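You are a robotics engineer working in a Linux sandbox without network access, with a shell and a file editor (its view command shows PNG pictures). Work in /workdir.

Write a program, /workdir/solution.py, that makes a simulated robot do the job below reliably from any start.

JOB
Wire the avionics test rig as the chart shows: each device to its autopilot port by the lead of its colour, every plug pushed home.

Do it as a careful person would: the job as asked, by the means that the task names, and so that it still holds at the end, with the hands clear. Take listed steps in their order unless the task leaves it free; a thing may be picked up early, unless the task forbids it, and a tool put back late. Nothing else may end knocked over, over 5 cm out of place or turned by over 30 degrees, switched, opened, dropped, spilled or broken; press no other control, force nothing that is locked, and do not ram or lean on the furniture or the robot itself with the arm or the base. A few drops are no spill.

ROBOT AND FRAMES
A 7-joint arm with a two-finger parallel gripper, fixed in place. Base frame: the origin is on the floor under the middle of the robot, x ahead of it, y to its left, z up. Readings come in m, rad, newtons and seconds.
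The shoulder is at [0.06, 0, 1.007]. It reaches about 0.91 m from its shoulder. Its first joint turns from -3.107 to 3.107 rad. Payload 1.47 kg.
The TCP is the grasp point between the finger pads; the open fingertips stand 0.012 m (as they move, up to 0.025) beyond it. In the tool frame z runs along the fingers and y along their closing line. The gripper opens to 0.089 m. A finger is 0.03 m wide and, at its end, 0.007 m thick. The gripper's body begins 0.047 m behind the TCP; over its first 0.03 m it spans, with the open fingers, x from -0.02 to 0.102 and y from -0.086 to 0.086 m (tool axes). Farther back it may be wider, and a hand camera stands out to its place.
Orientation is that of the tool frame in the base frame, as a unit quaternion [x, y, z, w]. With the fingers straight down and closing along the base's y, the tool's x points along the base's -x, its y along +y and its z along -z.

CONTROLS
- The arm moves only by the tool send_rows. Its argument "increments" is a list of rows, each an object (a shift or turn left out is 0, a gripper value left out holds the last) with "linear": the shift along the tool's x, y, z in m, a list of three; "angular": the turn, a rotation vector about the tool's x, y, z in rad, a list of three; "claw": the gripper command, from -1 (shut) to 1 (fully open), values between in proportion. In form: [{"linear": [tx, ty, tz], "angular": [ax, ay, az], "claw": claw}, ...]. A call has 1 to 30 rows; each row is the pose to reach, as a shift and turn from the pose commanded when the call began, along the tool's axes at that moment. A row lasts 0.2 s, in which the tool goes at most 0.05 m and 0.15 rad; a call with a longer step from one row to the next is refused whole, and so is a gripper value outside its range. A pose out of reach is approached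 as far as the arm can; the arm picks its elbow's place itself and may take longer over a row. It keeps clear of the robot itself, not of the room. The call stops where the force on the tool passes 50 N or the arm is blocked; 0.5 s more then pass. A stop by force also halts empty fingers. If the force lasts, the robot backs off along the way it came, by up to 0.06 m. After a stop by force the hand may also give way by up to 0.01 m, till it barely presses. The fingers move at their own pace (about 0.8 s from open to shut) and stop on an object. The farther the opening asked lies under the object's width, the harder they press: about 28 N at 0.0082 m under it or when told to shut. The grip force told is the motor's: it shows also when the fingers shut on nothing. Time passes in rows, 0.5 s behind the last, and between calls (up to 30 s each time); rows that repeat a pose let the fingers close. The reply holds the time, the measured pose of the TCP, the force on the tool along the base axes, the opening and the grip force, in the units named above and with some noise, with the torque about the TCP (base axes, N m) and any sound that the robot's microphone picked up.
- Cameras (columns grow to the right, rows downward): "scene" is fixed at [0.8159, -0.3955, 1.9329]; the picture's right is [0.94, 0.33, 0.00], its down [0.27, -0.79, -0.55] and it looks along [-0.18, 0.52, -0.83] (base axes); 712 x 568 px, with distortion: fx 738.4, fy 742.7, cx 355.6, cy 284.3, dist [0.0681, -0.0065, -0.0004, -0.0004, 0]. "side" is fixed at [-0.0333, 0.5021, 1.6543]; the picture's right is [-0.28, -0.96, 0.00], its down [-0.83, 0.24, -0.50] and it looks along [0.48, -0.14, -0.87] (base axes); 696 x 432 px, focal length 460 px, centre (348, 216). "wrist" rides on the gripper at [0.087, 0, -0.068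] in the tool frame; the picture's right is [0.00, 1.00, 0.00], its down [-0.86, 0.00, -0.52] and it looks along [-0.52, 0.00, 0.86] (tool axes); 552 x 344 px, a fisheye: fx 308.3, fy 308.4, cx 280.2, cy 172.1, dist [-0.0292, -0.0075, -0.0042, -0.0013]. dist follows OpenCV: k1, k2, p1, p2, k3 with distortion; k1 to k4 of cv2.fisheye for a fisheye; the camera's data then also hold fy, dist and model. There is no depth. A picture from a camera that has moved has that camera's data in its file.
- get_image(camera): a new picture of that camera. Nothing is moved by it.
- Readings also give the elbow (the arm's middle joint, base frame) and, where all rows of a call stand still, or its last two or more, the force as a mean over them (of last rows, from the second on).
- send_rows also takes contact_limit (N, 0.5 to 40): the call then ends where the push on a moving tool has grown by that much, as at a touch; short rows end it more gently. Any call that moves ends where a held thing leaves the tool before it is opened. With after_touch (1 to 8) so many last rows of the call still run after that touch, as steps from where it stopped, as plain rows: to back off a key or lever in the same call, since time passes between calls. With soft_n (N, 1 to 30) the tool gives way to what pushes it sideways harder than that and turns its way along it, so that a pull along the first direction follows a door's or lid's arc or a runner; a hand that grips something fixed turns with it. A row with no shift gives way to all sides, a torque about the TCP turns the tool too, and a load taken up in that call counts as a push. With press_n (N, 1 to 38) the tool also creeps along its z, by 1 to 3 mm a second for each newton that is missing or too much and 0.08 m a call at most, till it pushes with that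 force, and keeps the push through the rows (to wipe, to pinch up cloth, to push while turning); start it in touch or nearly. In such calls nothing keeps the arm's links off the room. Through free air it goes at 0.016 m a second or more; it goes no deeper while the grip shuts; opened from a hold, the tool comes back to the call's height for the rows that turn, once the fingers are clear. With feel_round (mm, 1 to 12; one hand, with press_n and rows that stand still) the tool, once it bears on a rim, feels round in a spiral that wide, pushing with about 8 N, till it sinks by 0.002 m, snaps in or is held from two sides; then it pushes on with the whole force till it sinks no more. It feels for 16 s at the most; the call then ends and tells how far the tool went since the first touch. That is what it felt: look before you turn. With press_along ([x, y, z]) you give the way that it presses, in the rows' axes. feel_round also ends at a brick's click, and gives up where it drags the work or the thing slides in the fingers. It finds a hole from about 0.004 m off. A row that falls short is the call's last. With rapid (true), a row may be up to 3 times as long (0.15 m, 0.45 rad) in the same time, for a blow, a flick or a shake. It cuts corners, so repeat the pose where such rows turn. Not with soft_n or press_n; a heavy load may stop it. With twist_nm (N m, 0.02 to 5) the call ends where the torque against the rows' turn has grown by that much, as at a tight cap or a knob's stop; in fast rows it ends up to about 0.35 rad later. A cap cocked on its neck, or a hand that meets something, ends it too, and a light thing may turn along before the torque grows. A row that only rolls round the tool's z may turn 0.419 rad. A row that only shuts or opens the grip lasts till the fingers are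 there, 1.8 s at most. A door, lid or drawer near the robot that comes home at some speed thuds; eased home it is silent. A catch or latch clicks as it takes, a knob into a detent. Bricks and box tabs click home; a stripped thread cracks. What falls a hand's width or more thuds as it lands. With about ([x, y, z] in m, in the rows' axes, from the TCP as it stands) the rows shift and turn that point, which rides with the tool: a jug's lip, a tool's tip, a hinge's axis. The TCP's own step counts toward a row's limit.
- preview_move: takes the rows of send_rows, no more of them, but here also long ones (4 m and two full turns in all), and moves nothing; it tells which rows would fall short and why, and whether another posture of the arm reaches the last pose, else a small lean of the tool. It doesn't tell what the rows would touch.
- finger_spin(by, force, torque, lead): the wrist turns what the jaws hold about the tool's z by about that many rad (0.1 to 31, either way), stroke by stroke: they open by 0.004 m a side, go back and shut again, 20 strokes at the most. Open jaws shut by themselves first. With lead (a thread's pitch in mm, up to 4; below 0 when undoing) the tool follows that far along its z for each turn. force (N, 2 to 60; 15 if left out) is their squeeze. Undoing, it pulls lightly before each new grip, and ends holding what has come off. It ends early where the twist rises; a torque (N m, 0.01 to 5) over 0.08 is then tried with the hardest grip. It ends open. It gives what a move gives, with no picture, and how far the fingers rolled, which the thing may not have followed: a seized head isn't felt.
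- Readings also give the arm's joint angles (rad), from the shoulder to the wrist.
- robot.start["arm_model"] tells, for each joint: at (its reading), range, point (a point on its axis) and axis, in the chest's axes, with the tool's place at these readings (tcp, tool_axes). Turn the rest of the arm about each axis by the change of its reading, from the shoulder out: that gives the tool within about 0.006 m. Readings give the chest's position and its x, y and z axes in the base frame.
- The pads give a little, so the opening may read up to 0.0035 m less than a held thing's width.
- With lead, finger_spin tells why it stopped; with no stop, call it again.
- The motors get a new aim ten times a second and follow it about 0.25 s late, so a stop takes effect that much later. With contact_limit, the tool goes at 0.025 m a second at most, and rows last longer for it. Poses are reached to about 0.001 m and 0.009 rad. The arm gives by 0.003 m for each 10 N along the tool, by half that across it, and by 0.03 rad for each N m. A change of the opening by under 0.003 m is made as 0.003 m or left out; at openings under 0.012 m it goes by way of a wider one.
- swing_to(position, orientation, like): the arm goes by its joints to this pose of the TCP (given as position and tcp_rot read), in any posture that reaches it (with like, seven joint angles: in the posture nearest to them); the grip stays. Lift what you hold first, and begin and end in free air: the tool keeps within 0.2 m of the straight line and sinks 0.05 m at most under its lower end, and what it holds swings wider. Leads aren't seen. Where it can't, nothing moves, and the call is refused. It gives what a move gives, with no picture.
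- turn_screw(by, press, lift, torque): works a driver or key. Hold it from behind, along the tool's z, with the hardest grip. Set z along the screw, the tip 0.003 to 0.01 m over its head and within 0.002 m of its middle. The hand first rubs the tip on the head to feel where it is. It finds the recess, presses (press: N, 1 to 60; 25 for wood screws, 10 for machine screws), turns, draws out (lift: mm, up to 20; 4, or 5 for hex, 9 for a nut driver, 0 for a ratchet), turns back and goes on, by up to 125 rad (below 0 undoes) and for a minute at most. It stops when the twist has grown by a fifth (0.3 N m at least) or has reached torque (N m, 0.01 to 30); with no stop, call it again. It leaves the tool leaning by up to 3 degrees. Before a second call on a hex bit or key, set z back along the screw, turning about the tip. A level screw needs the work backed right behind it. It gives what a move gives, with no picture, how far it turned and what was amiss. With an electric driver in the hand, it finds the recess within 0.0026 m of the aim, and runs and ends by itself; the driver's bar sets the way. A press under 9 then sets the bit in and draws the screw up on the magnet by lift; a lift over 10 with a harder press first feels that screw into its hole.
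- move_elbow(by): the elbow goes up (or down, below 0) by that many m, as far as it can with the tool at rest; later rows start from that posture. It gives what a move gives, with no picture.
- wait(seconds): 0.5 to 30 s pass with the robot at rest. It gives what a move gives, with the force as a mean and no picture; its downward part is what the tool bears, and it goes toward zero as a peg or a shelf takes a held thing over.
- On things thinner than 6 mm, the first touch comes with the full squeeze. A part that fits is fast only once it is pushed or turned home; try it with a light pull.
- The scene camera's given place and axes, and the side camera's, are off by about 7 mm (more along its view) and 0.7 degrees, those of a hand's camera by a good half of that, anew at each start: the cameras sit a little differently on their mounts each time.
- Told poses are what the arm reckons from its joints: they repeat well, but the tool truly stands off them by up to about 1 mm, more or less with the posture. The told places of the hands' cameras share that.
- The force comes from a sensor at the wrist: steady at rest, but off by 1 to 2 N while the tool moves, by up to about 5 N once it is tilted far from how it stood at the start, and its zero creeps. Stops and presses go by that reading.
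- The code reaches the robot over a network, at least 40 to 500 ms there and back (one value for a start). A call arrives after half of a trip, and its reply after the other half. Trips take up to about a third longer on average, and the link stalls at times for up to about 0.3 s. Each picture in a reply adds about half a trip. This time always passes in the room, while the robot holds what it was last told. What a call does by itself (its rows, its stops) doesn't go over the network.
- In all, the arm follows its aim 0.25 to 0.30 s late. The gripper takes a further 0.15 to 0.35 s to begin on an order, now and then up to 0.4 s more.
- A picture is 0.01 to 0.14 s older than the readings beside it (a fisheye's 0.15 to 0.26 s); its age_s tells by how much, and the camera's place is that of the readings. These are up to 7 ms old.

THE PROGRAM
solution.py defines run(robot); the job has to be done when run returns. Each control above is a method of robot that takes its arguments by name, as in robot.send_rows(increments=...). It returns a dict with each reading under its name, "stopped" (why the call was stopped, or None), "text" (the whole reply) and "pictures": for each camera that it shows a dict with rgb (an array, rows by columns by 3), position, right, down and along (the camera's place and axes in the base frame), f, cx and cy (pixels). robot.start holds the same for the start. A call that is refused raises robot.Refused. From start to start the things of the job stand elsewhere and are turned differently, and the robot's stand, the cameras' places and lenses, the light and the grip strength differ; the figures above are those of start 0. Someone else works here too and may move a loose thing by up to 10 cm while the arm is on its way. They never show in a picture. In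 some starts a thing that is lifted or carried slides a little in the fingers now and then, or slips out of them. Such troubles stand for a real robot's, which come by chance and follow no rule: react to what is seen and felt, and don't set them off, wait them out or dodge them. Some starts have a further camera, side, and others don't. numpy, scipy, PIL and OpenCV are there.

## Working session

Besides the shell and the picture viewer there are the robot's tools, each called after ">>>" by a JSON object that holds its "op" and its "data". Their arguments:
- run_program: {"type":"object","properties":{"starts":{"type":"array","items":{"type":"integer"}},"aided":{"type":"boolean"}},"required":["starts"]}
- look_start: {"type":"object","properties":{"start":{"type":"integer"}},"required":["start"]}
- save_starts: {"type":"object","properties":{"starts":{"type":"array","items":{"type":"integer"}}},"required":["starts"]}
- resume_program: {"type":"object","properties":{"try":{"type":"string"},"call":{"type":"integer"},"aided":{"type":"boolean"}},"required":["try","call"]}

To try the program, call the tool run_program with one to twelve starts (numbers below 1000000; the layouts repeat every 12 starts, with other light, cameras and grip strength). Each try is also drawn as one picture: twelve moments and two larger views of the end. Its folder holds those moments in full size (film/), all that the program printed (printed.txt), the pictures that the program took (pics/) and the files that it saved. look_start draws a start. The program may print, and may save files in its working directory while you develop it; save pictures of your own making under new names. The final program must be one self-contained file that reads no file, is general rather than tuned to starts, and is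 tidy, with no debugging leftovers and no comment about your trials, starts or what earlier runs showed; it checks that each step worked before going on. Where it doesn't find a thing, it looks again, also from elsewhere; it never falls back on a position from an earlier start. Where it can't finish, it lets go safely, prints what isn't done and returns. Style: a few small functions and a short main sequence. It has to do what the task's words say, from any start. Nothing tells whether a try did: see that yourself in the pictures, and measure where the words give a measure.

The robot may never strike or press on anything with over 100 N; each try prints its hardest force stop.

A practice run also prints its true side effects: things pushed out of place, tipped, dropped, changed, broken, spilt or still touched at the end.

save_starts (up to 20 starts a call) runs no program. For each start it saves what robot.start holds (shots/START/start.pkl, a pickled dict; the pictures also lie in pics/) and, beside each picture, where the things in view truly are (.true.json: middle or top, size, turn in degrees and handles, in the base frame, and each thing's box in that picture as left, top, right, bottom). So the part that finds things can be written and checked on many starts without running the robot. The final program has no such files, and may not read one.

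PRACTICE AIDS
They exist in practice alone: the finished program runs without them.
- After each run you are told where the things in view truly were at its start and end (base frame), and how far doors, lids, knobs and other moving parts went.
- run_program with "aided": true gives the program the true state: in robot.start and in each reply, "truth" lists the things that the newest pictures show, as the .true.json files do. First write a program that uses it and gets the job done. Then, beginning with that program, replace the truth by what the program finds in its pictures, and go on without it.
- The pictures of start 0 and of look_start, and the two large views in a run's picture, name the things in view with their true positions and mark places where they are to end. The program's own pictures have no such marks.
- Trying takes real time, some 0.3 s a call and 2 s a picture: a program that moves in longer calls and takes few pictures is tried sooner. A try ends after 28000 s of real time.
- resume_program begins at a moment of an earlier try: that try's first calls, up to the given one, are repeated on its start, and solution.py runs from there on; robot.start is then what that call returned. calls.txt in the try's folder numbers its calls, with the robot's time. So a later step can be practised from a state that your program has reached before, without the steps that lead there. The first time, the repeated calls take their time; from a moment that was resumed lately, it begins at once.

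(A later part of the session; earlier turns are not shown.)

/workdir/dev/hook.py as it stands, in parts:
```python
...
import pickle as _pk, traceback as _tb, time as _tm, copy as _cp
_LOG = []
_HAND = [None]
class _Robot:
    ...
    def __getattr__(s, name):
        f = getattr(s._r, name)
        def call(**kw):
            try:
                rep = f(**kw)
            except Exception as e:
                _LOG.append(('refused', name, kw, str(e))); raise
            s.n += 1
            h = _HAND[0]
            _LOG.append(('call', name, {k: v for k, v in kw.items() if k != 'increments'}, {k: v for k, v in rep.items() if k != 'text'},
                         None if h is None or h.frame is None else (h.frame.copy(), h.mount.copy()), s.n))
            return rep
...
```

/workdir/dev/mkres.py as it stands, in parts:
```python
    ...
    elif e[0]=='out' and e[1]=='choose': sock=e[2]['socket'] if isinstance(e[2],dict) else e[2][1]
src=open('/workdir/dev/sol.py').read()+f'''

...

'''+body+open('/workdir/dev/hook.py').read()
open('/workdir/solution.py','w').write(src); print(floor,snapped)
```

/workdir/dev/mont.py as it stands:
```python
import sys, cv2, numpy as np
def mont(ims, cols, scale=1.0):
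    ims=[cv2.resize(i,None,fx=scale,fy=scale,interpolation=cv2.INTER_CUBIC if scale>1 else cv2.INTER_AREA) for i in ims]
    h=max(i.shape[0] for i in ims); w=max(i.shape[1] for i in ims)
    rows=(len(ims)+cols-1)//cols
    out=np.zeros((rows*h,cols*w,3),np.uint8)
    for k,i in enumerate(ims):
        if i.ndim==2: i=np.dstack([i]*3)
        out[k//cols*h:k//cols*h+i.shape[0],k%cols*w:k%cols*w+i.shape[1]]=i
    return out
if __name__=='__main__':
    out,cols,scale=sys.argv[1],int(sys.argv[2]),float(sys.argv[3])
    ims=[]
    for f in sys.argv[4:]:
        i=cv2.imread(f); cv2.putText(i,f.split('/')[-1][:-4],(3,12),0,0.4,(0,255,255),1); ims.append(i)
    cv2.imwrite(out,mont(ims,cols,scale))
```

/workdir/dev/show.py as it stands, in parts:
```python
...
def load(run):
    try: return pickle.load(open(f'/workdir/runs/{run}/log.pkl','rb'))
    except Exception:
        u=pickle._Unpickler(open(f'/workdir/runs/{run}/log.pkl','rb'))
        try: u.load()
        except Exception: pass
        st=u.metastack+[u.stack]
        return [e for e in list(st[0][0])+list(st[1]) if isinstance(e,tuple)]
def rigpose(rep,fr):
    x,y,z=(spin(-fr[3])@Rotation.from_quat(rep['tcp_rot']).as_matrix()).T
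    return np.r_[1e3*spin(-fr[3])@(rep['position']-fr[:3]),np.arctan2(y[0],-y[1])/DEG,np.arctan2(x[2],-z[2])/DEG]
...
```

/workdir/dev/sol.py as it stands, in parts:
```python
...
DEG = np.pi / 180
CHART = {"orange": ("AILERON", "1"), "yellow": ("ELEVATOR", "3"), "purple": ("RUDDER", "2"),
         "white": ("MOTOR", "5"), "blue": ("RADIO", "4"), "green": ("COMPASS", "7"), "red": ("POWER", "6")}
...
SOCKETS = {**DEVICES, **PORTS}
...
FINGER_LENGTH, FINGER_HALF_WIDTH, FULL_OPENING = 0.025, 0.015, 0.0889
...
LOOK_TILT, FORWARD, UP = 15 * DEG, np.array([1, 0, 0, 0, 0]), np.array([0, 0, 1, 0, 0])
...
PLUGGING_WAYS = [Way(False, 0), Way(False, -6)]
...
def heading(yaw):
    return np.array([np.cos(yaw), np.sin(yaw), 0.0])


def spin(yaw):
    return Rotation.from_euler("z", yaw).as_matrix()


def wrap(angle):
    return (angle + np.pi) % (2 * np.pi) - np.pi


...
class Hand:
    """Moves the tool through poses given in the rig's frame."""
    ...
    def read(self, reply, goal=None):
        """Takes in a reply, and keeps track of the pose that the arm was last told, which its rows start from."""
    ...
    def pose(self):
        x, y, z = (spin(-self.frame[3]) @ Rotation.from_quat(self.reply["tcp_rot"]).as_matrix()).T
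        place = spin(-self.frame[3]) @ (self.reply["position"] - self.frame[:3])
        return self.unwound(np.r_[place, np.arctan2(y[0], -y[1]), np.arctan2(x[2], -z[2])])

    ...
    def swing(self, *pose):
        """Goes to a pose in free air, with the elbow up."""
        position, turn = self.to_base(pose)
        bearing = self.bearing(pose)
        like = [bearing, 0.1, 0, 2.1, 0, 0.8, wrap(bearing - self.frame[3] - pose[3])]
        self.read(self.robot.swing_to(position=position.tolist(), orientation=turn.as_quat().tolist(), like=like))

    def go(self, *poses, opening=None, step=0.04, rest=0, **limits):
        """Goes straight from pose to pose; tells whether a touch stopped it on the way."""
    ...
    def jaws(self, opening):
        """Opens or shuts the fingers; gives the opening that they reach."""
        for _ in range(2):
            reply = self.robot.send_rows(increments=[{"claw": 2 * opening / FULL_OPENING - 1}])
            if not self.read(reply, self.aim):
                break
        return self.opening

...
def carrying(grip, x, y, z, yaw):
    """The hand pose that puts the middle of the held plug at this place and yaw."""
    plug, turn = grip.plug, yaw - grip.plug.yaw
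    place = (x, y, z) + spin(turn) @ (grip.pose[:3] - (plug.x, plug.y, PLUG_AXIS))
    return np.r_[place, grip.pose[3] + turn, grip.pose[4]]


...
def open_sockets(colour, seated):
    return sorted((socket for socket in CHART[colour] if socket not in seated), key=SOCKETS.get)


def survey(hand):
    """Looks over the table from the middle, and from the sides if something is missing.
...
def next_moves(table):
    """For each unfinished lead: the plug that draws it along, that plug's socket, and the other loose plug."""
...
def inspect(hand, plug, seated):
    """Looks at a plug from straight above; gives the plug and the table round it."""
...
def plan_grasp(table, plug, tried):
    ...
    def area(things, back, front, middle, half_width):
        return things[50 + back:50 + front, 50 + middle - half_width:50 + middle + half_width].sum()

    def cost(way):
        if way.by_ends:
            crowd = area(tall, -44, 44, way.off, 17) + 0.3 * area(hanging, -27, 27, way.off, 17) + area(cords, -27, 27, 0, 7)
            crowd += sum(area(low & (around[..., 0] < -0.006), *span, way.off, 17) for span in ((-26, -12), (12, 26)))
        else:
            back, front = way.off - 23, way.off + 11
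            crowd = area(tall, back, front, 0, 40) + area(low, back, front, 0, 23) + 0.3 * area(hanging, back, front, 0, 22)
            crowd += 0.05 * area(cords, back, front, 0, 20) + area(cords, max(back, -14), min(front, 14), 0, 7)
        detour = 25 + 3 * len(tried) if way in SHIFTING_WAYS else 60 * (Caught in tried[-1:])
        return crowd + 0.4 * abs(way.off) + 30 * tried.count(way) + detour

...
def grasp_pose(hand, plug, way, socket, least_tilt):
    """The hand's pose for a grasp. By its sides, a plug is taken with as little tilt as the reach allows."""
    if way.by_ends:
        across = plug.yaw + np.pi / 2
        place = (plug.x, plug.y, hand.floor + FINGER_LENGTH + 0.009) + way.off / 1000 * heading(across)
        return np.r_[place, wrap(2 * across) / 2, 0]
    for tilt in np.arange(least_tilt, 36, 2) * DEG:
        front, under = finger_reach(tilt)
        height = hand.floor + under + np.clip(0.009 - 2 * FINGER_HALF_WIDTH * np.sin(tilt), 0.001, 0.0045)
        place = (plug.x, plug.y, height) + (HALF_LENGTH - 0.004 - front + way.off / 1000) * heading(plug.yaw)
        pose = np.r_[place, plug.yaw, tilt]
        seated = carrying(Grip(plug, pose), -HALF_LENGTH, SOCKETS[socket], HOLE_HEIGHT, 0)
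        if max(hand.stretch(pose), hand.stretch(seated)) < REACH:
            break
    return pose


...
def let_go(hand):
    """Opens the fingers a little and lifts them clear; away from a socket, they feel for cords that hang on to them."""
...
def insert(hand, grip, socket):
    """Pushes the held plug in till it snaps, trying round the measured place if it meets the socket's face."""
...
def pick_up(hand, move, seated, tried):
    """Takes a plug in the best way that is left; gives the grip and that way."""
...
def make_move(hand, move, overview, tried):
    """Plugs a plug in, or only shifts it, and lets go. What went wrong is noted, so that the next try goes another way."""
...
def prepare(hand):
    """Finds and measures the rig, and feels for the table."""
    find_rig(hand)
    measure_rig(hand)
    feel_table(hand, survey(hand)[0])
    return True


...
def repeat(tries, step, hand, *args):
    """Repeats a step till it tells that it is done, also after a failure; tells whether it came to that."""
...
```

>>> {"op": "run_program", "data": {"starts": [1,5,11], "aided": true}}

```text
start 1: the program ran to its end; ended at 458 s after 220 calls; force stops 1, the hardest at 50 N; side effects: none; picture: runs/024_start1/film.png
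truly, at the start (base frame, m): orange lead middle [0.748, 0.13, 0.732]; orange plug middle [0.61, 0.245, 0.736], turned 50.0 degrees; orange plug middle [0.886, 0.016, 0.736], turned -130.0 degrees; yellow lead middle [0.669, 0.095, 0.732]; yellow plug middle [0.549, 0.228, 0.736], turned 42.0 degrees; yellow plug middle [0.79, -0.037, 0.736], turned -138.0 degrees; purple lead middle [0.616, 0.04, 0.732]; purple plug middle [0.48, 0.158, 0.736], turned 49.0 degrees; purple plug middle [0.751, -0.077, 0.736], turned -131.0 degrees; white lead middle [0.334, 0.381, 0.732]; white plug middle [0.208, 0.508, 0.736], turned 45.0 degrees; white plug middle [0.461, 0.254, 0.736], turned -135.0 degrees; blue lead middle [0.295, 0.363, 0.732]; blue plug middle [0.166, 0.487, 0.736], turned 46.0 degrees; blue plug middle [0.424, 0.238, 0.736], turned -134.0 degrees; green lead middle [0.453, 0.432, 0.732]
truly, at the end (base frame, m): orange lead middle [0.379, 0.424, 0.743]; orange plug middle [0.355, 0.56, 0.76], turned -44.0 degrees; orange plug middle [0.512, 0.403, 0.76], turned -46.0 degrees; yellow lead middle [0.656, 0.078, 0.732]; yellow plug middle [0.545, 0.212, 0.736], turned 21.0 degrees; yellow plug middle [0.79, -0.037, 0.736], turned -138.0 degrees; purple lead middle [0.604, 0.02, 0.732]; purple plug middle [0.483, 0.155, 0.736], turned 40.0 degrees; purple plug middle [0.753, -0.08, 0.736], turned -116.0 degrees; white lead middle [0.334, 0.381, 0.732]; white plug middle [0.208, 0.508, 0.736], turned 45.0 degrees; white plug middle [0.461, 0.254, 0.736], turned -135.0 degrees; blue lead middle [0.295, 0.363, 0.732]; blue plug middle [0.166, 0.487, 0.736], turned 46.0 degrees; blue plug middle [0.424, 0.238, 0.736], turned -134.0 degrees; green lead middle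 [0.64, 0.147, 0.745]
the green plug does not lie right in the fingers
kinked orange Way(by_ends=False, off=0)
kinked red Way(by_ends=False, off=0)
real 2045

start 5: the program ran to its end; ended at 677 s after 299 calls; force stops 0; side effects: none; picture: runs/024_start5/film.png
truly, at the start (base frame, m): orange lead middle [0.419, -0.172, 0.732]; orange plug middle [0.419, 0.008, 0.736], turned 0.0 degrees; orange plug middle [0.42, -0.351, 0.736], turned -180.0 degrees; yellow lead middle [0.482, -0.165, 0.732]; yellow plug middle [0.489, 0.014, 0.736], turned -2.0 degrees; yellow plug middle [0.475, -0.344, 0.736], turned 178.0 degrees; purple lead middle [0.357, -0.157, 0.732]; purple plug middle [0.36, 0.022, 0.736], turned -1.0 degrees; purple plug middle [0.354, -0.336, 0.736], turned 179.0 degrees; white lead middle [0.418, 0.287, 0.732]; white plug middle [0.419, 0.466, 0.736], turned 0.0 degrees; white plug middle [0.417, 0.107, 0.736], turned 180.0 degrees; blue lead middle [0.346, 0.287, 0.732]; blue plug middle [0.345, 0.466, 0.736], turned 0.0 degrees; blue plug middle [0.347, 0.108, 0.736], turned -180.0 degrees; green lead middle [0.519, 0.268, 0.732]
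truly, at the end (base frame, m): orange lead middle [0.388, -0.175, 0.732]; orange plug middle [0.406, -0.004, 0.736], turned -25.0 degrees; orange plug middle [0.419, -0.35, 0.736], turned -174.0 degrees; yellow lead middle [0.473, 0.218, 0.744]; yellow plug middle [0.547, 0.34, 0.76], turned -89.0 degrees; yellow plug middle [0.547, 0.101, 0.76], turned -90.0 degrees; purple lead middle [0.356, -0.157, 0.732]; purple plug middle [0.36, 0.022, 0.736], turned -1.0 degrees; purple plug middle [0.354, -0.336, 0.736], turned 179.0 degrees; white lead middle [0.416, 0.287, 0.732]; white plug middle [0.419, 0.466, 0.736], turned 0.0 degrees; white plug middle [0.417, 0.107, 0.736], turned 180.0 degrees; blue lead middle [0.346, 0.287, 0.732]; blue plug middle [0.345, 0.466, 0.736], turned 0.0 degrees; blue plug middle [0.347, 0.108, 0.736], turned -180.0 degrees; green lead middle [0.458, -0.088, 0.744]
kinked green Way(by_ends=False, off=0)
kinked yellow Way(by_ends=False, off=0)
kinked red Way(by_ends=False, off=0)
the red lead is caught
real 2770

start 11: the program ran to its end; ended at 493 s after 229 calls; force stops 0; side effects: none; picture: runs/024_start11/film.png
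truly, at the start (base frame, m): orange lead middle [0.514, -0.248, 0.732]; orange plug middle [0.518, -0.069, 0.736], turned -1.0 degrees; orange plug middle [0.509, -0.427, 0.736], turned 179.0 degrees; yellow lead middle [0.619, -0.259, 0.732]; yellow plug middle [0.614, -0.079, 0.736], turned 2.0 degrees; yellow plug middle [0.625, -0.438, 0.736], turned -178.0 degrees; purple lead middle [0.459, -0.288, 0.732]; purple plug middle [0.465, -0.109, 0.736], turned -2.0 degrees; purple plug middle [0.452, -0.467, 0.736], turned 178.0 degrees; white lead middle [0.516, 0.198, 0.732]; white plug middle [0.52, 0.377, 0.736], turned -1.0 degrees; white plug middle [0.511, 0.019, 0.736], turned 179.0 degrees; blue lead middle [0.473, 0.154, 0.732]; blue plug middle [0.472, 0.333, 0.736], turned 0.0 degrees; blue plug middle [0.474, -0.025, 0.736], turned -180.0 degrees; green lead middle [0.622, 0.175, 0.732]
truly, at the end (base frame, m): orange lead middle [0.505, -0.248, 0.732]; orange plug middle [0.518, -0.069, 0.736], turned -5.0 degrees; orange plug middle [0.509, -0.427, 0.736], turned 179.0 degrees; yellow lead middle [0.573, 0.119, 0.745]; yellow plug middle [0.647, 0.24, 0.76], turned -90.0 degrees; yellow plug middle [0.647, 0.001, 0.76], turned -90.0 degrees; purple lead middle [0.459, -0.288, 0.732]; purple plug middle [0.465, -0.109, 0.736], turned -2.0 degrees; purple plug middle [0.452, -0.467, 0.736], turned 178.0 degrees; white lead middle [0.516, 0.198, 0.732]; white plug middle [0.52, 0.377, 0.736], turned -1.0 degrees; white plug middle [0.511, 0.019, 0.736], turned 179.0 degrees; blue lead middle [0.473, 0.154, 0.732]; blue plug middle [0.472, 0.333, 0.736], turned 0.0 degrees; blue plug middle [0.474, -0.025, 0.736], turned -180.0 degrees; green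 lead middle [0.552, -0.2, 0.745]
kinked green Way(by_ends=False, off=0)
kinked yellow Way(by_ends=False, off=0)
kinked red Way(by_ends=False, off=0)
real 2193
```

```bash
cd /workdir; python dev/brief.py 024_start1 024_start5 024_start11 | cut -c1-260; python dev/sv.py tmp/a.png 3 024_start5
```

```text
=== 024_start1 [0.5983 0.3356 0.7299 0.7844] [0.0005 0.0016 0.0031 -0.0056 0.0042 -0.0045] floor -0.4 z 729.5
35 64s AILERON ASIDE32 o(-54,-75,96°,1.41) S0 w16.1 down
51 91s AILERON ASIDE23 o(-59,-66,96°,1.44) S0 w16.1 down
67 118s COMPASS g(-53,-8,-96°,1.48) S0 w16.1 pull-95,-350 h-0.3,-0.5,-0.2 p0 [snap x-21]
86 169s 7 g(-66,35,87°,1.46) E-3 STOP(stopped in row 1: the for) !take:right in the fingers w0.0@94
101 195s 7 g(-64,46,84°,1.50) E0 w26.0 down
117 224s 7 g(-55,9,66°,1.51) S0 w16.1 pull-80,-108 h0.8,-0.3,-0.0 p0 [snap x-22]
135 259s AILERON o(-57,-68,93°,1.43) S0 w16.1 pull-105,330 h1.2,-0.7,-0.1 p0 [snap x-23]
154 312s 1 o(-116,28,-84°,1.38) S0 w16.1
170 346s 1 o(-131,177,-45°,1.36) S0 w16.3 pull-80,108 h1.1,-1.1,3.6 p-1 [snap x-24]
188 379s POWER r(-87,60,-90°,1.44) S0 w16.1 pull-75,-305 h-0.4,-0.8,-0.1 p-0 [snap x-23] P38
208 430s 6 r(-103,-2,78°,1.47) S0 w16.1
=== 024_start5 [0.5599 0.0645 0.7282 -0.0027] [-0.0015 -0.0002 0.0033 0.0039 0.0062 0.0031] floor 0.4 z 728.6
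47 97s COMPASS g(-46,25,-93°,1.42) S0 w16.0 pull-75,-350 h2.2,0.9,-0.1 p0 [snap x-23]
72 165s 7 g(-48,22,102°,1.50) S0 w16.0
93 208s 7 g(-14,-67,78°,1.37) E15 w26.0 down
115 255s 7 g(-92,-92,69°,1.44) S0 w16.0 pull-80,-108 h-0.2,1.4,0.1 p-0 [snap x-22]
139 303s POWER ASIDE-87 r(-81,57,-87°,1.43) S0 w16.0 down
161 350s ELEVATOR y(-71,-52,87°,1.36) S0 w16.0 pull-45,365 h0.1,1.1,-0.1 p0 [snap x-22]
186 420s 3 y(-58,7,-75°,1.36) S0 w16.0
208 467s 3 y(-95,153,-33°,1.34) S0 w16.7 pull-80,36 h2.1,0.9,3.8 p-3 P38 h-4.7,1.2,0.1 p0 [snap x-19]
238 532s POWER r(-110,-15,-87°,1.40) S0 w16.0 pull-65,-365 h0.2,0.8,-0.2 p0 [snap x-22]
263 598s 6 r(-81,-3,84°,1.42) S0 w16.0
285 646s 6 r(-83,-118,42°,1.25) S-6 w16.0 pull-80,-72 !carry:red lead is caught w15.6@293 STR(-86,-112,touch) down
=== 024_start11 [0.6584 -0.0345 0.7283 0.0025] [0.0016 0.0002 -0.0015 -0.0029 0.0104 -0.0011] floor 0.7 z 729.0
35 68s COMPASS g(-27,32,-87°,1.49) E0 w25.9 down
51 99s COMPASS g(-58,45,-99°,1.48) S0 w15.9 pull-65,-290 h-2.5,-1.3,-0.1 p0 [snap x-19]
70 149s 7 g(-55,64,72°,1.49) S0 w15.9
86 183s 7 g(-101,-76,48°,1.47) S0 w15.9 pull-80,-108 h0.9,-0.9,0.1 p0 [snap x-20] P38
105 219s POWER ASIDE-33 r(-85,4,-87°,1.45) S0 w15.9 down
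121 248s ELEVATOR y(-46,-46,93°,1.39) S0 w15.9 pull-75,365 h0.5,-1.2,0.1 p0 [snap x-22]
140 300s 3 y(-62,8,-87°,1.42) S0 w15.9
156 335s 3 y(-71,154,-60°,1.39) S0 w15.9 pull-80,36 h-0.6,-1.1,0.2 p-0 [snap x-19] P38
175 375s POWER r(-91,-29,-87°,1.45) S0 w15.9 pull-45,-365 h-1.2,-1.2,-0.1 p0 [snap x-20]
194 425s 6 r(-73,-4,84°,1.44) S0 w15.9
216 469s 6 r(-67,-120,63°,1.24) S-13 w16.5 down
```

View /workdir/tmp/a.png

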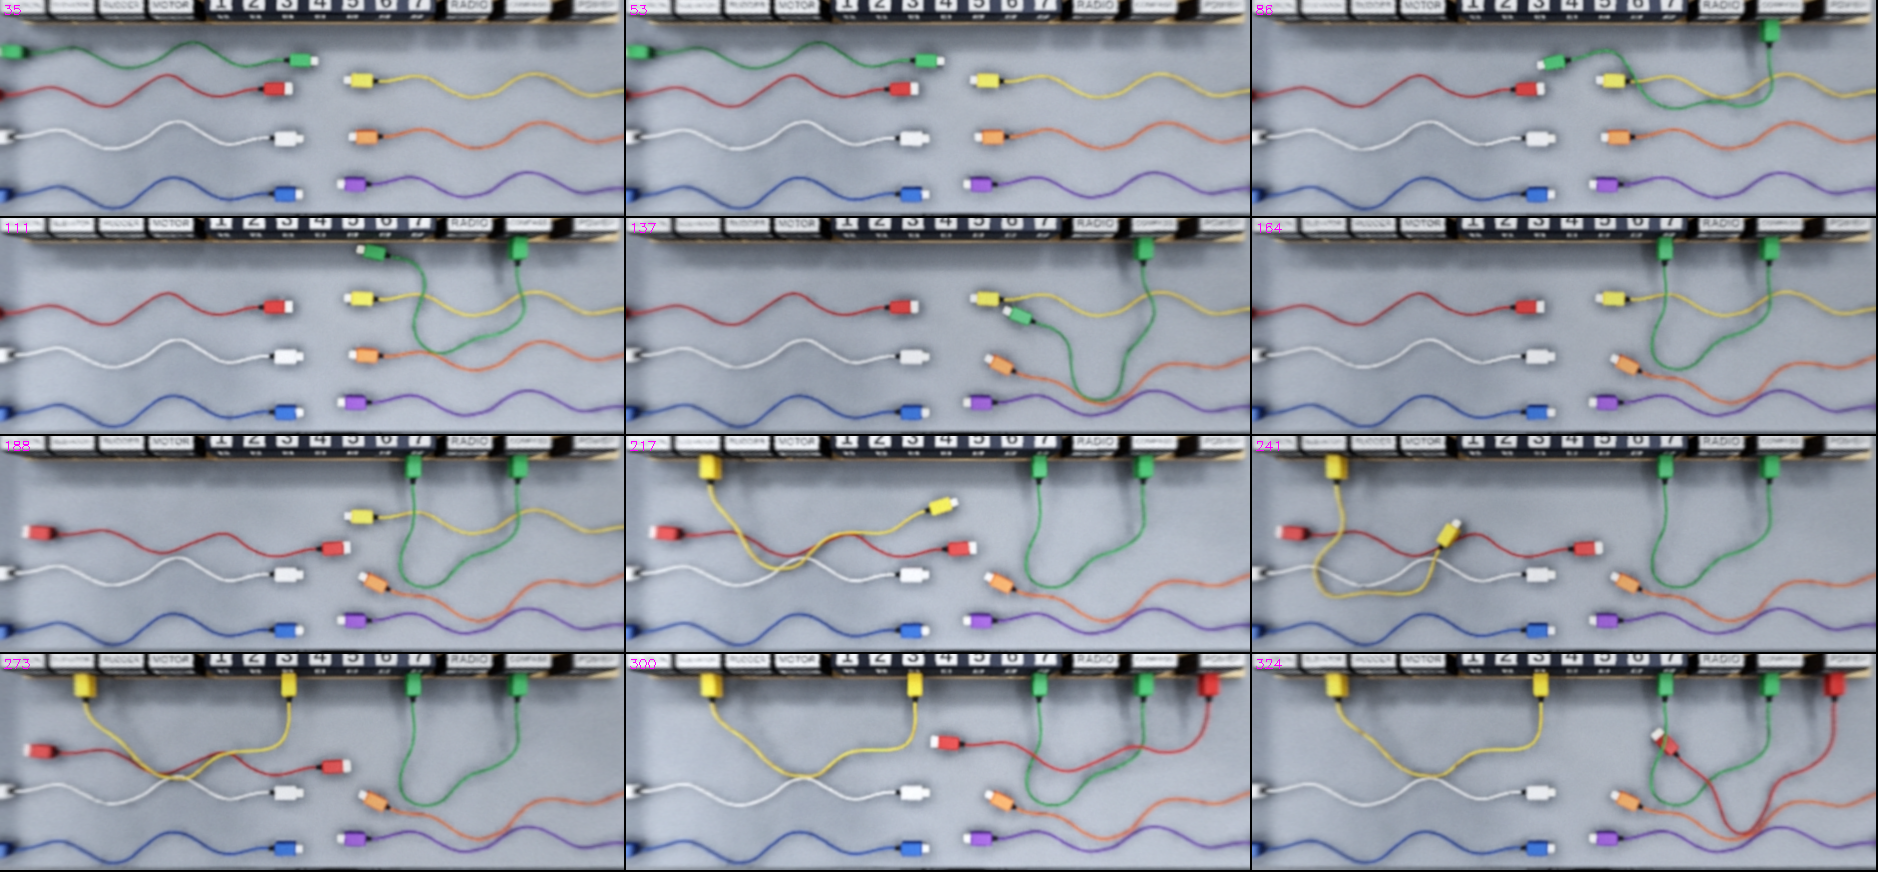

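```bash
cd /workdir; cat > dev/calls.py <<'E'
"""calls.py RUN FROM TO: raw readings"""
import sys; sys.path.insert(0,'/workdir/dev')
from show import *
log=load(sys.argv[1])
for e in log:
    if e[0]=='call' and int(sys.argv[2])<=e[5]<=int(sys.argv[3]) and 'position' in e[3]:
        r=e[3]; fr=e[4][0]
        print(e[5],e[1],e[2] if e[1]=='send_rows' else '',np.round(rigpose(r,fr),1),'F',np.round(spin(-fr[3])@r['wrist_force'],1),'w%.1f'%(r['gripper_width']*1e3),'g',r.get('finger_force'),'t%.1f'%r['time_s'],r['stopped'] or '',r.get('heard') or '')
E
python dev/calls.py 024_start1 87 96; python dev/calls.py 023_start55 262 272; python dev/calls.py 024_start5 286 299; python dev/pv.py tmp/a.png 3 024_start1:87:r 023_start55:262:r 024_start5:286:r
```

```text
87 swing_to  [-67.4 -18.7 100.3  87.   15.2] F [-0.1  0.1 -0.2] w88.8 g 0.1 t173.6  
88 wait  [-67.5 -18.9 100.3  86.9  15.2] F [-0.1  0.1 -0.3] w88.8 g 0.1 t174.7  
90 send_rows {} [-63.6  34.8  88.3  -2.8  -0.2] F [-0.1  0.1 -0.4] w36.3 g 0.1 t179.3  
91 send_rows {} [-63.1  33.8  63.6  -2.8  -0.2] F [ 0.1  0.2 -0.3] w36.3 g 0.0 t180.1  
92 send_rows {'contact_limit': 3} [-63.6  34.6  33.1  -2.8  -0.2] F [-0.1  0.1 -0.2] w36.3 g 0.1 t182.1  
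93 send_rows {} [-62.1  33.6  37.3  -3.4   0. ] F [-0.6 -0.5  6.4] w0.0 g 21.6 t183.1 stopped in row 1: the force on the tool passed its limit at 50 N (the readings are from after the stop); the commanded pose is now the measured one 
94 send_rows {} [-62.1  33.6  37.2  -3.4   0.1] F [ 0.5 -0.9  5.6] w0.0 g 21.3 t183.9  
95 send_rows {} [-62.2  33.4  38.2  -3.4   0.1] F [ 0.1 -1.1  1.5] w19.6 g 0.0 t185.5  
96 send_rows {'contact_limit': 5} [-63.1  35.1 116.6  -3.4   0. ] F [ 0.1 -0.1 -0.3] w20.0 g 0.0 t189.4  
262 swing_to  [-125.8   80.6  100.3  -87.    14.9] F [-0.   0.4 -0.2] w88.8 g 0.1 t607.1  
263 wait  [-125.8   80.8  100.1  -87.    14.9] F [-0.   0.4 -0.2] w88.8 g 0.2 t608.4  
265 send_rows {} [-120.    27.8   88.9    3.     0. ] F [-0.2  0.2  0. ] w36.1 g 0.0 t613.4  
266 send_rows {} [-120.2   26.8   64.8    3.     0. ] F [-0.2 -0.1 -0.4] w36.1 g 0.0 t614.4  
267 send_rows {'contact_limit': 3} [-120.5   27.4   34.     3.     0. ] F [-0.4  0.6 -0.3] w36.1 g 0.0 t616.6  
268 send_rows {} [-119.7   27.1   36.2    3.     0. ] F [-0.3 -0.7  4.3] w26.0 g 27.8 t618.0 stopped in row 1: the force on the tool passed its limit at 50 N (the readings are from after the stop); the commanded pose is now the measured one 
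269 send_rows {} [-119.8   27.2   36.2    3.     0. ] F [-0.1 -0.6  3.8] w26.0 g 27.1 t619.1  
270 send_rows {'contact_limit': 6} [-121.    80.6   49.7    3.1    0. ] F [ 0.   0.  -0.2] w26.0 g 27.7 t623.1  
271 send_rows {'contact_limit': 3} [-120.6   80.2   36.4    3.     0. ] F [-0.1  0.2 -0.2] w26.0 g 28.1 t624.6  
272 send_rows {} [-120.7   80.2   36.4    3.     0. ] F [-0.1  0.3 -0.1] w34.0 g 0.1 t626.0  
286 swing_to  [-121.5 -153.3  100.3   42.    15. ] F [ 1.2 -1.2  0.6] w88.3 g 0.1 t649.7  
287 wait  [-121.5 -153.3   99.9   42.    15. ] F [ 0.9 -0.9  0.5] w88.3 g 0.1 t651.0  
289 send_rows {} [ -94.  -127.6   86.2   42.     5.9] F [ 0.8 -0.8  0.3] w25.6 g 0.0 t654.0  
290 send_rows {} [ -94.3 -127.8   61.5   42.     5.7] F [ 0.5 -0.9  0.4] w25.6 g 0.1 t655.0  
291 send_rows {'contact_limit': 3} [ -93.1 -127.8   31.6   42.     5.9] F [ 1.5 -0.4  2.1] w25.6 g 0.1 t657.2  
292 send_rows {} [ -93.9 -128.    31.4   42.     5.9] F [ 0.5 -0.7  0.3] w16.0 g 27.9 t658.8  
293 send_rows {'contact_limit': 5} [ -91.9 -127.9   71.    41.9    6. ] F [ 3.2 -0.9 -1.8] w15.6 g 27.7 t661.8 stopped in row 5: the force on the tool changed by as much as was asked; the commanded pose now lies on the row's line, as far along as the tool got 
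294 send_rows {'contact_limit': 5} [ -85.6 -112.1   70.4   53.7    5.7] F [ 4.3 -2.8 -2.6] w15.6 g 28.3 t664.0 stopped in row 4: the force on the tool changed by as much as was asked; the commanded pose now lies on the row's line, as far along as the tool got 
295 send_rows {'contact_limit': 6} [ -86.6 -109.1   70.    53.8    6.2] F [ 4.7 -2.9 -2.6] w15.6 g 28.4 t666.0 stopped in row 5: the force on the tool changed by as much as was asked; the commanded pose now lies on the row's line, as far along as the tool got 
296 send_rows {'contact_limit': 3} [ -87.6 -106.7   34.2   54.3    6.4] F [ 2.9 -1.4  1.1] w15.6 g 27.9 t668.7 stopped in row 8: the force on the tool changed by as much as was asked; the commanded pose now lies on the row's line, as far along as the tool got 
297 send_rows {} [ -89.1 -107.2   33.5   54.1    6.3] F [ 1.  -0.7  0. ] w23.6 g 0.1 t670.5  
298 send_rows {'contact_limit': 5} [ -88.1 -106.   121.    54.3    6.2] F [ 0.7 -0.9  0.2] w23.6 g 0.0 t675.0  
299 send_rows {} [ -87.7 -106.5  150.2   54.3    6.3] F [ 0.7 -0.9  0.1] w23.6 g 0.0 t676.4  
```

View /workdir/tmp/a.png

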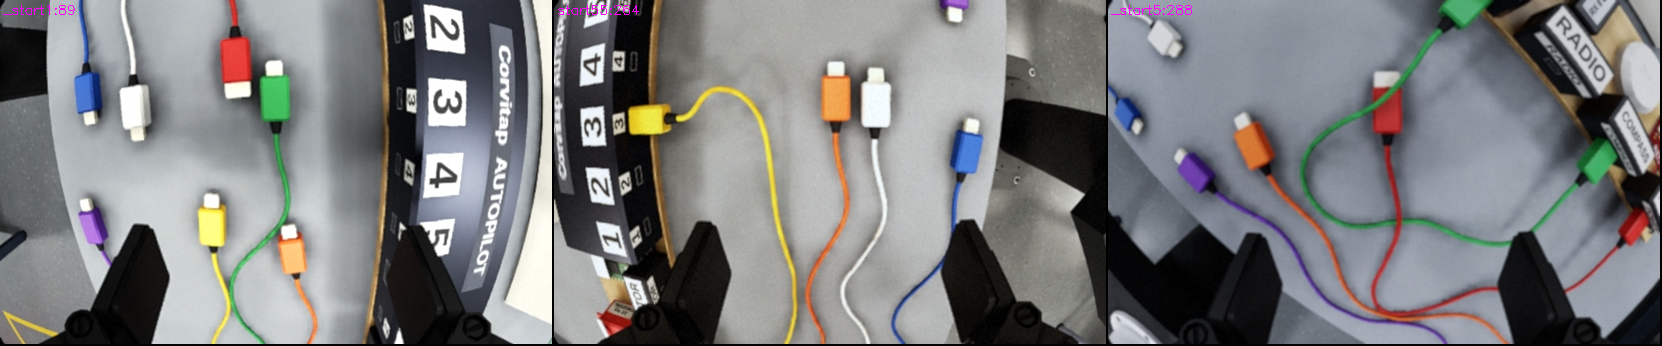

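```bash
cd /workdir; cat > dev/t42.py <<'E'
import sys,glob; sys.path.insert(0,'/workdir/dev')
from show import *
out=[]
for run in sorted(glob.glob('runs/02[34]_*')):
    run=run.split('/')[1]
    if run in('023_start50','023_start57'): continue
    log=load(run); floor=0; prev=None; intake=False
    for e in log:
        if e[0]=='out' and e[1]=='feel_table': floor=e[2]
        if e[0]=='in' and e[1]=='take': intake=e[2][3]>0.02; col=e[2][1]['colour']; seq=[]
        if e[0]=='call' and intake: seq.append(e)
        if e[0] in('out','err') and e[1]=='take' and intake:
            intake=False
            if len(seq)>3:
                a,b=seq[2][3],seq[3][3]; fr=seq[2][4][0]
                out.append((rigpose(a,fr)[2]-floor*1e3-25,rigpose(b,fr)[2]-floor*1e3-25,b['wrist_force'][2],b['gripper_width']*1e3,col,run,bool(b['stopped'])))
for o in sorted(out): print('%.1f -> %.1f Fz %.1f w%.1f %s %s %s'%o)
E
python dev/t42.py
```

```text
8.4 -> 10.8 Fz 5.0 w25.8 green 023_start59 False
8.5 -> 10.7 Fz 4.3 w26.0 orange 023_start55 True
8.5 -> 12.7 Fz 6.4 w0.0 green 024_start1 True
8.6 -> 10.8 Fz 3.0 w26.0 yellow 023_start55 False
8.6 -> 10.3 Fz 2.5 w25.8 yellow 023_start52 False
8.7 -> 10.3 Fz 2.4 w26.0 yellow 023_start48 False
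8.8 -> 10.7 Fz 3.6 w26.0 orange 023_start58 False
8.8 -> 10.4 Fz 2.8 w26.0 white 023_start48 False
8.9 -> 10.5 Fz 2.4 w26.0 green 024_start1 False
9.1 -> 10.1 Fz 2.2 w25.9 green 024_start11 False
9.1 -> 10.8 Fz 2.6 w25.8 yellow 023_start59 False
9.1 -> 10.6 Fz 2.5 w25.8 green 023_start52 False
9.1 -> 10.7 Fz 2.9 w26.0 green 023_start54 False
9.1 -> 10.8 Fz 3.5 w26.0 yellow 023_start55 False
9.2 -> 10.4 Fz 2.8 w26.0 yellow 023_start54 False
9.2 -> 10.6 Fz 3.3 w26.0 purple 023_start58 False
9.2 -> 10.8 Fz 3.5 w26.0 green 023_start54 False
9.3 -> 10.2 Fz 2.5 w26.0 yellow 023_start56 False
9.3 -> 10.4 Fz 4.9 w25.9 green 023_start51 False
9.3 -> 10.5 Fz 2.3 w26.0 green 023_start56 False
9.5 -> 10.3 Fz 1.6 w26.0 red 023_start56 False
9.6 -> 10.2 Fz 2.3 w26.0 green 024_start5 False
9.6 -> 10.5 Fz 2.4 w25.8 red 023_start52 False
9.8 -> 11.0 Fz 0.9 w26.0 red 023_start56 False
9.8 -> 10.7 Fz 3.6 w26.0 red 023_start55 False
10.0 -> 10.9 Fz 2.0 w26.0 red 023_start55 False
10.1 -> 10.9 Fz 3.0 w26.0 red 023_start58 False
```

```bash
cd /workdir; python - <<'E'
s=open('dev/sol.py').read()
s=s.replace("hand.floor + FINGER_LENGTH + 0.009) + way.off","hand.floor + FINGER_LENGTH + 0.0102) + way.off")
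s=s.replace('''            crowd += 0.05 * area(cords, back, front, 0, 20) + area(cords, max(back, -14), min(front, 14), 0, 7)
''','''            held = (-14, 20) if way in PLUGGING_WAYS else (max(back, -14), min(front, 14))
            crowd += 0.05 * area(cords, back, front, 0, 20) + area(cords, *held, 0, 7)
''')
open('dev/sol.py','w').write(s)
s=open('dev/hook.py').read()
s=s.replace('''        def call(**kw):
''','''        def call(**kw):
            if s.n > _MAXCALLS: raise RuntimeError('call budget')
''').replace("_LOG = []","_LOG = []\n_MAXCALLS = 620")
open('dev/hook.py','w').write(s)
E
cat > dev/x_kink.py <<'E'

def only(hand, colour, n):
    sb = {c: [] for c in CHART}
    for _ in range(n):
        overview, doubtful = survey(hand)
        moves = [m for m in next_moves(overview) if m.plug.colour == colour]
        if not moves: return
        yield overview, moves[0], sb[colour]

def roll_kink(hand, plug, anchor):
    side = np.sign(plug.y - anchor)
    def at(x, y, z, yaw, tilt):
        t = tilt * DEG
        return np.r_[np.array([x, y, z + hand.floor]) - 0.025 * (np.sin(t) * heading(yaw) - (0, 0, np.cos(t))), yaw, t]
    yaw = wrap(2 * (plug.yaw + np.pi / 2)) / 2
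    x, y = plug.x, plug.y
    hand.swing(*at(x, y, 0.1, yaw, -10))
    hand.go(at(x, y, 0.07, yaw, -15), opening=0.036, rest=4); hand.go(at(x, y, 0.03, yaw, -15)); hand.go(at(x, y, 0.0108, yaw, -15), step=0.005, contact_limit=3)
    print(' ends', hand.jaws(0))
    y2 = yaw - side * 100 * DEG
    hand.go(at(x, y, 0.04, yaw, -15), at(-0.12, anchor + side * 0.26, 0.04, y2 / 2, 30), at(-0.12, anchor + side * 0.26, 0.04, y2, 55), step=0.01)
    print(' taut', hand.go(at(-0.12, anchor + side * 0.37, 0.03, y2, 55), step=0.003, contact_limit=2.5), hand.pose)
    p = hand.pose - (0, side * 0.01, 0, 0, 0)
    hand.go(p, p - 0.025 * UP, step=0.003, contact_limit=3)
    hand.jaws(0.05)
    hand.go(hand.pose + 0.07 * UP, step=0.02); hand.go(np.r_[hand.pose[:2], 0.15, y2, 0])

def experiment(hand):
    for colour in ("white", "green"):
        kinked = False
        for overview, move, tried in only(hand, colour, 6):
            if len(open_sockets(colour, overview.seated)) == 1 and not kinked:
                kinked = True
                anchor = SOCKETS[overview.seated.intersection(CHART[colour]).pop()]
                try:
                    if colour == "green":
                        roll_kink(hand, inspect(hand, move.plug, overview.seated)[0], anchor)
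                        continue
                    grip, way = pick_up(hand, move, overview.seated, [])
                    p = grip.plug
                    hand.go(carrying(grip, p.x, p.y, 0.06, p.yaw), carrying(grip, -0.1, 0, 0.13, p.yaw), carrying(grip, -0.12, -0.28, 0.09, np.pi / 2), step=0.03)
                    print('taut', hand.go(carrying(grip, -0.12, -0.39, 0.07, np.pi / 2), step=0.003, contact_limit=3), hand.pose)
                    hand.go(carrying(grip, -0.11, -0.25, 0.06, np.pi / 2), step=0.02)
                    hand.go(carrying(grip, -0.11, -0.25, 0.012, np.pi / 2), step=0.005, contact_limit=3)
                    print('kinked', colour, way)
                except (Failed, hand.robot.Refused) as e:
                    print(e)
                let_go(hand)
            else:
                make_move(hand, move, overview, tried)

def run(robot):
    hand = Hand(robot)
    prepare(hand)
    if any(np.hypot(*(hand.frame[:2] - f)) < 0.008 for f in ((0.5975, 0.3362), (0.5587, 0.0664))):
        return experiment(hand)
    print(repeat(60, advance, hand, {colour: [] for colour in CHART}))

E
cat dev/sol.py dev/x_kink.py dev/hook.py > solution.py; python -c "import ast;ast.parse(open('/workdir/solution.py').read())"
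```

```text
(no output)
```

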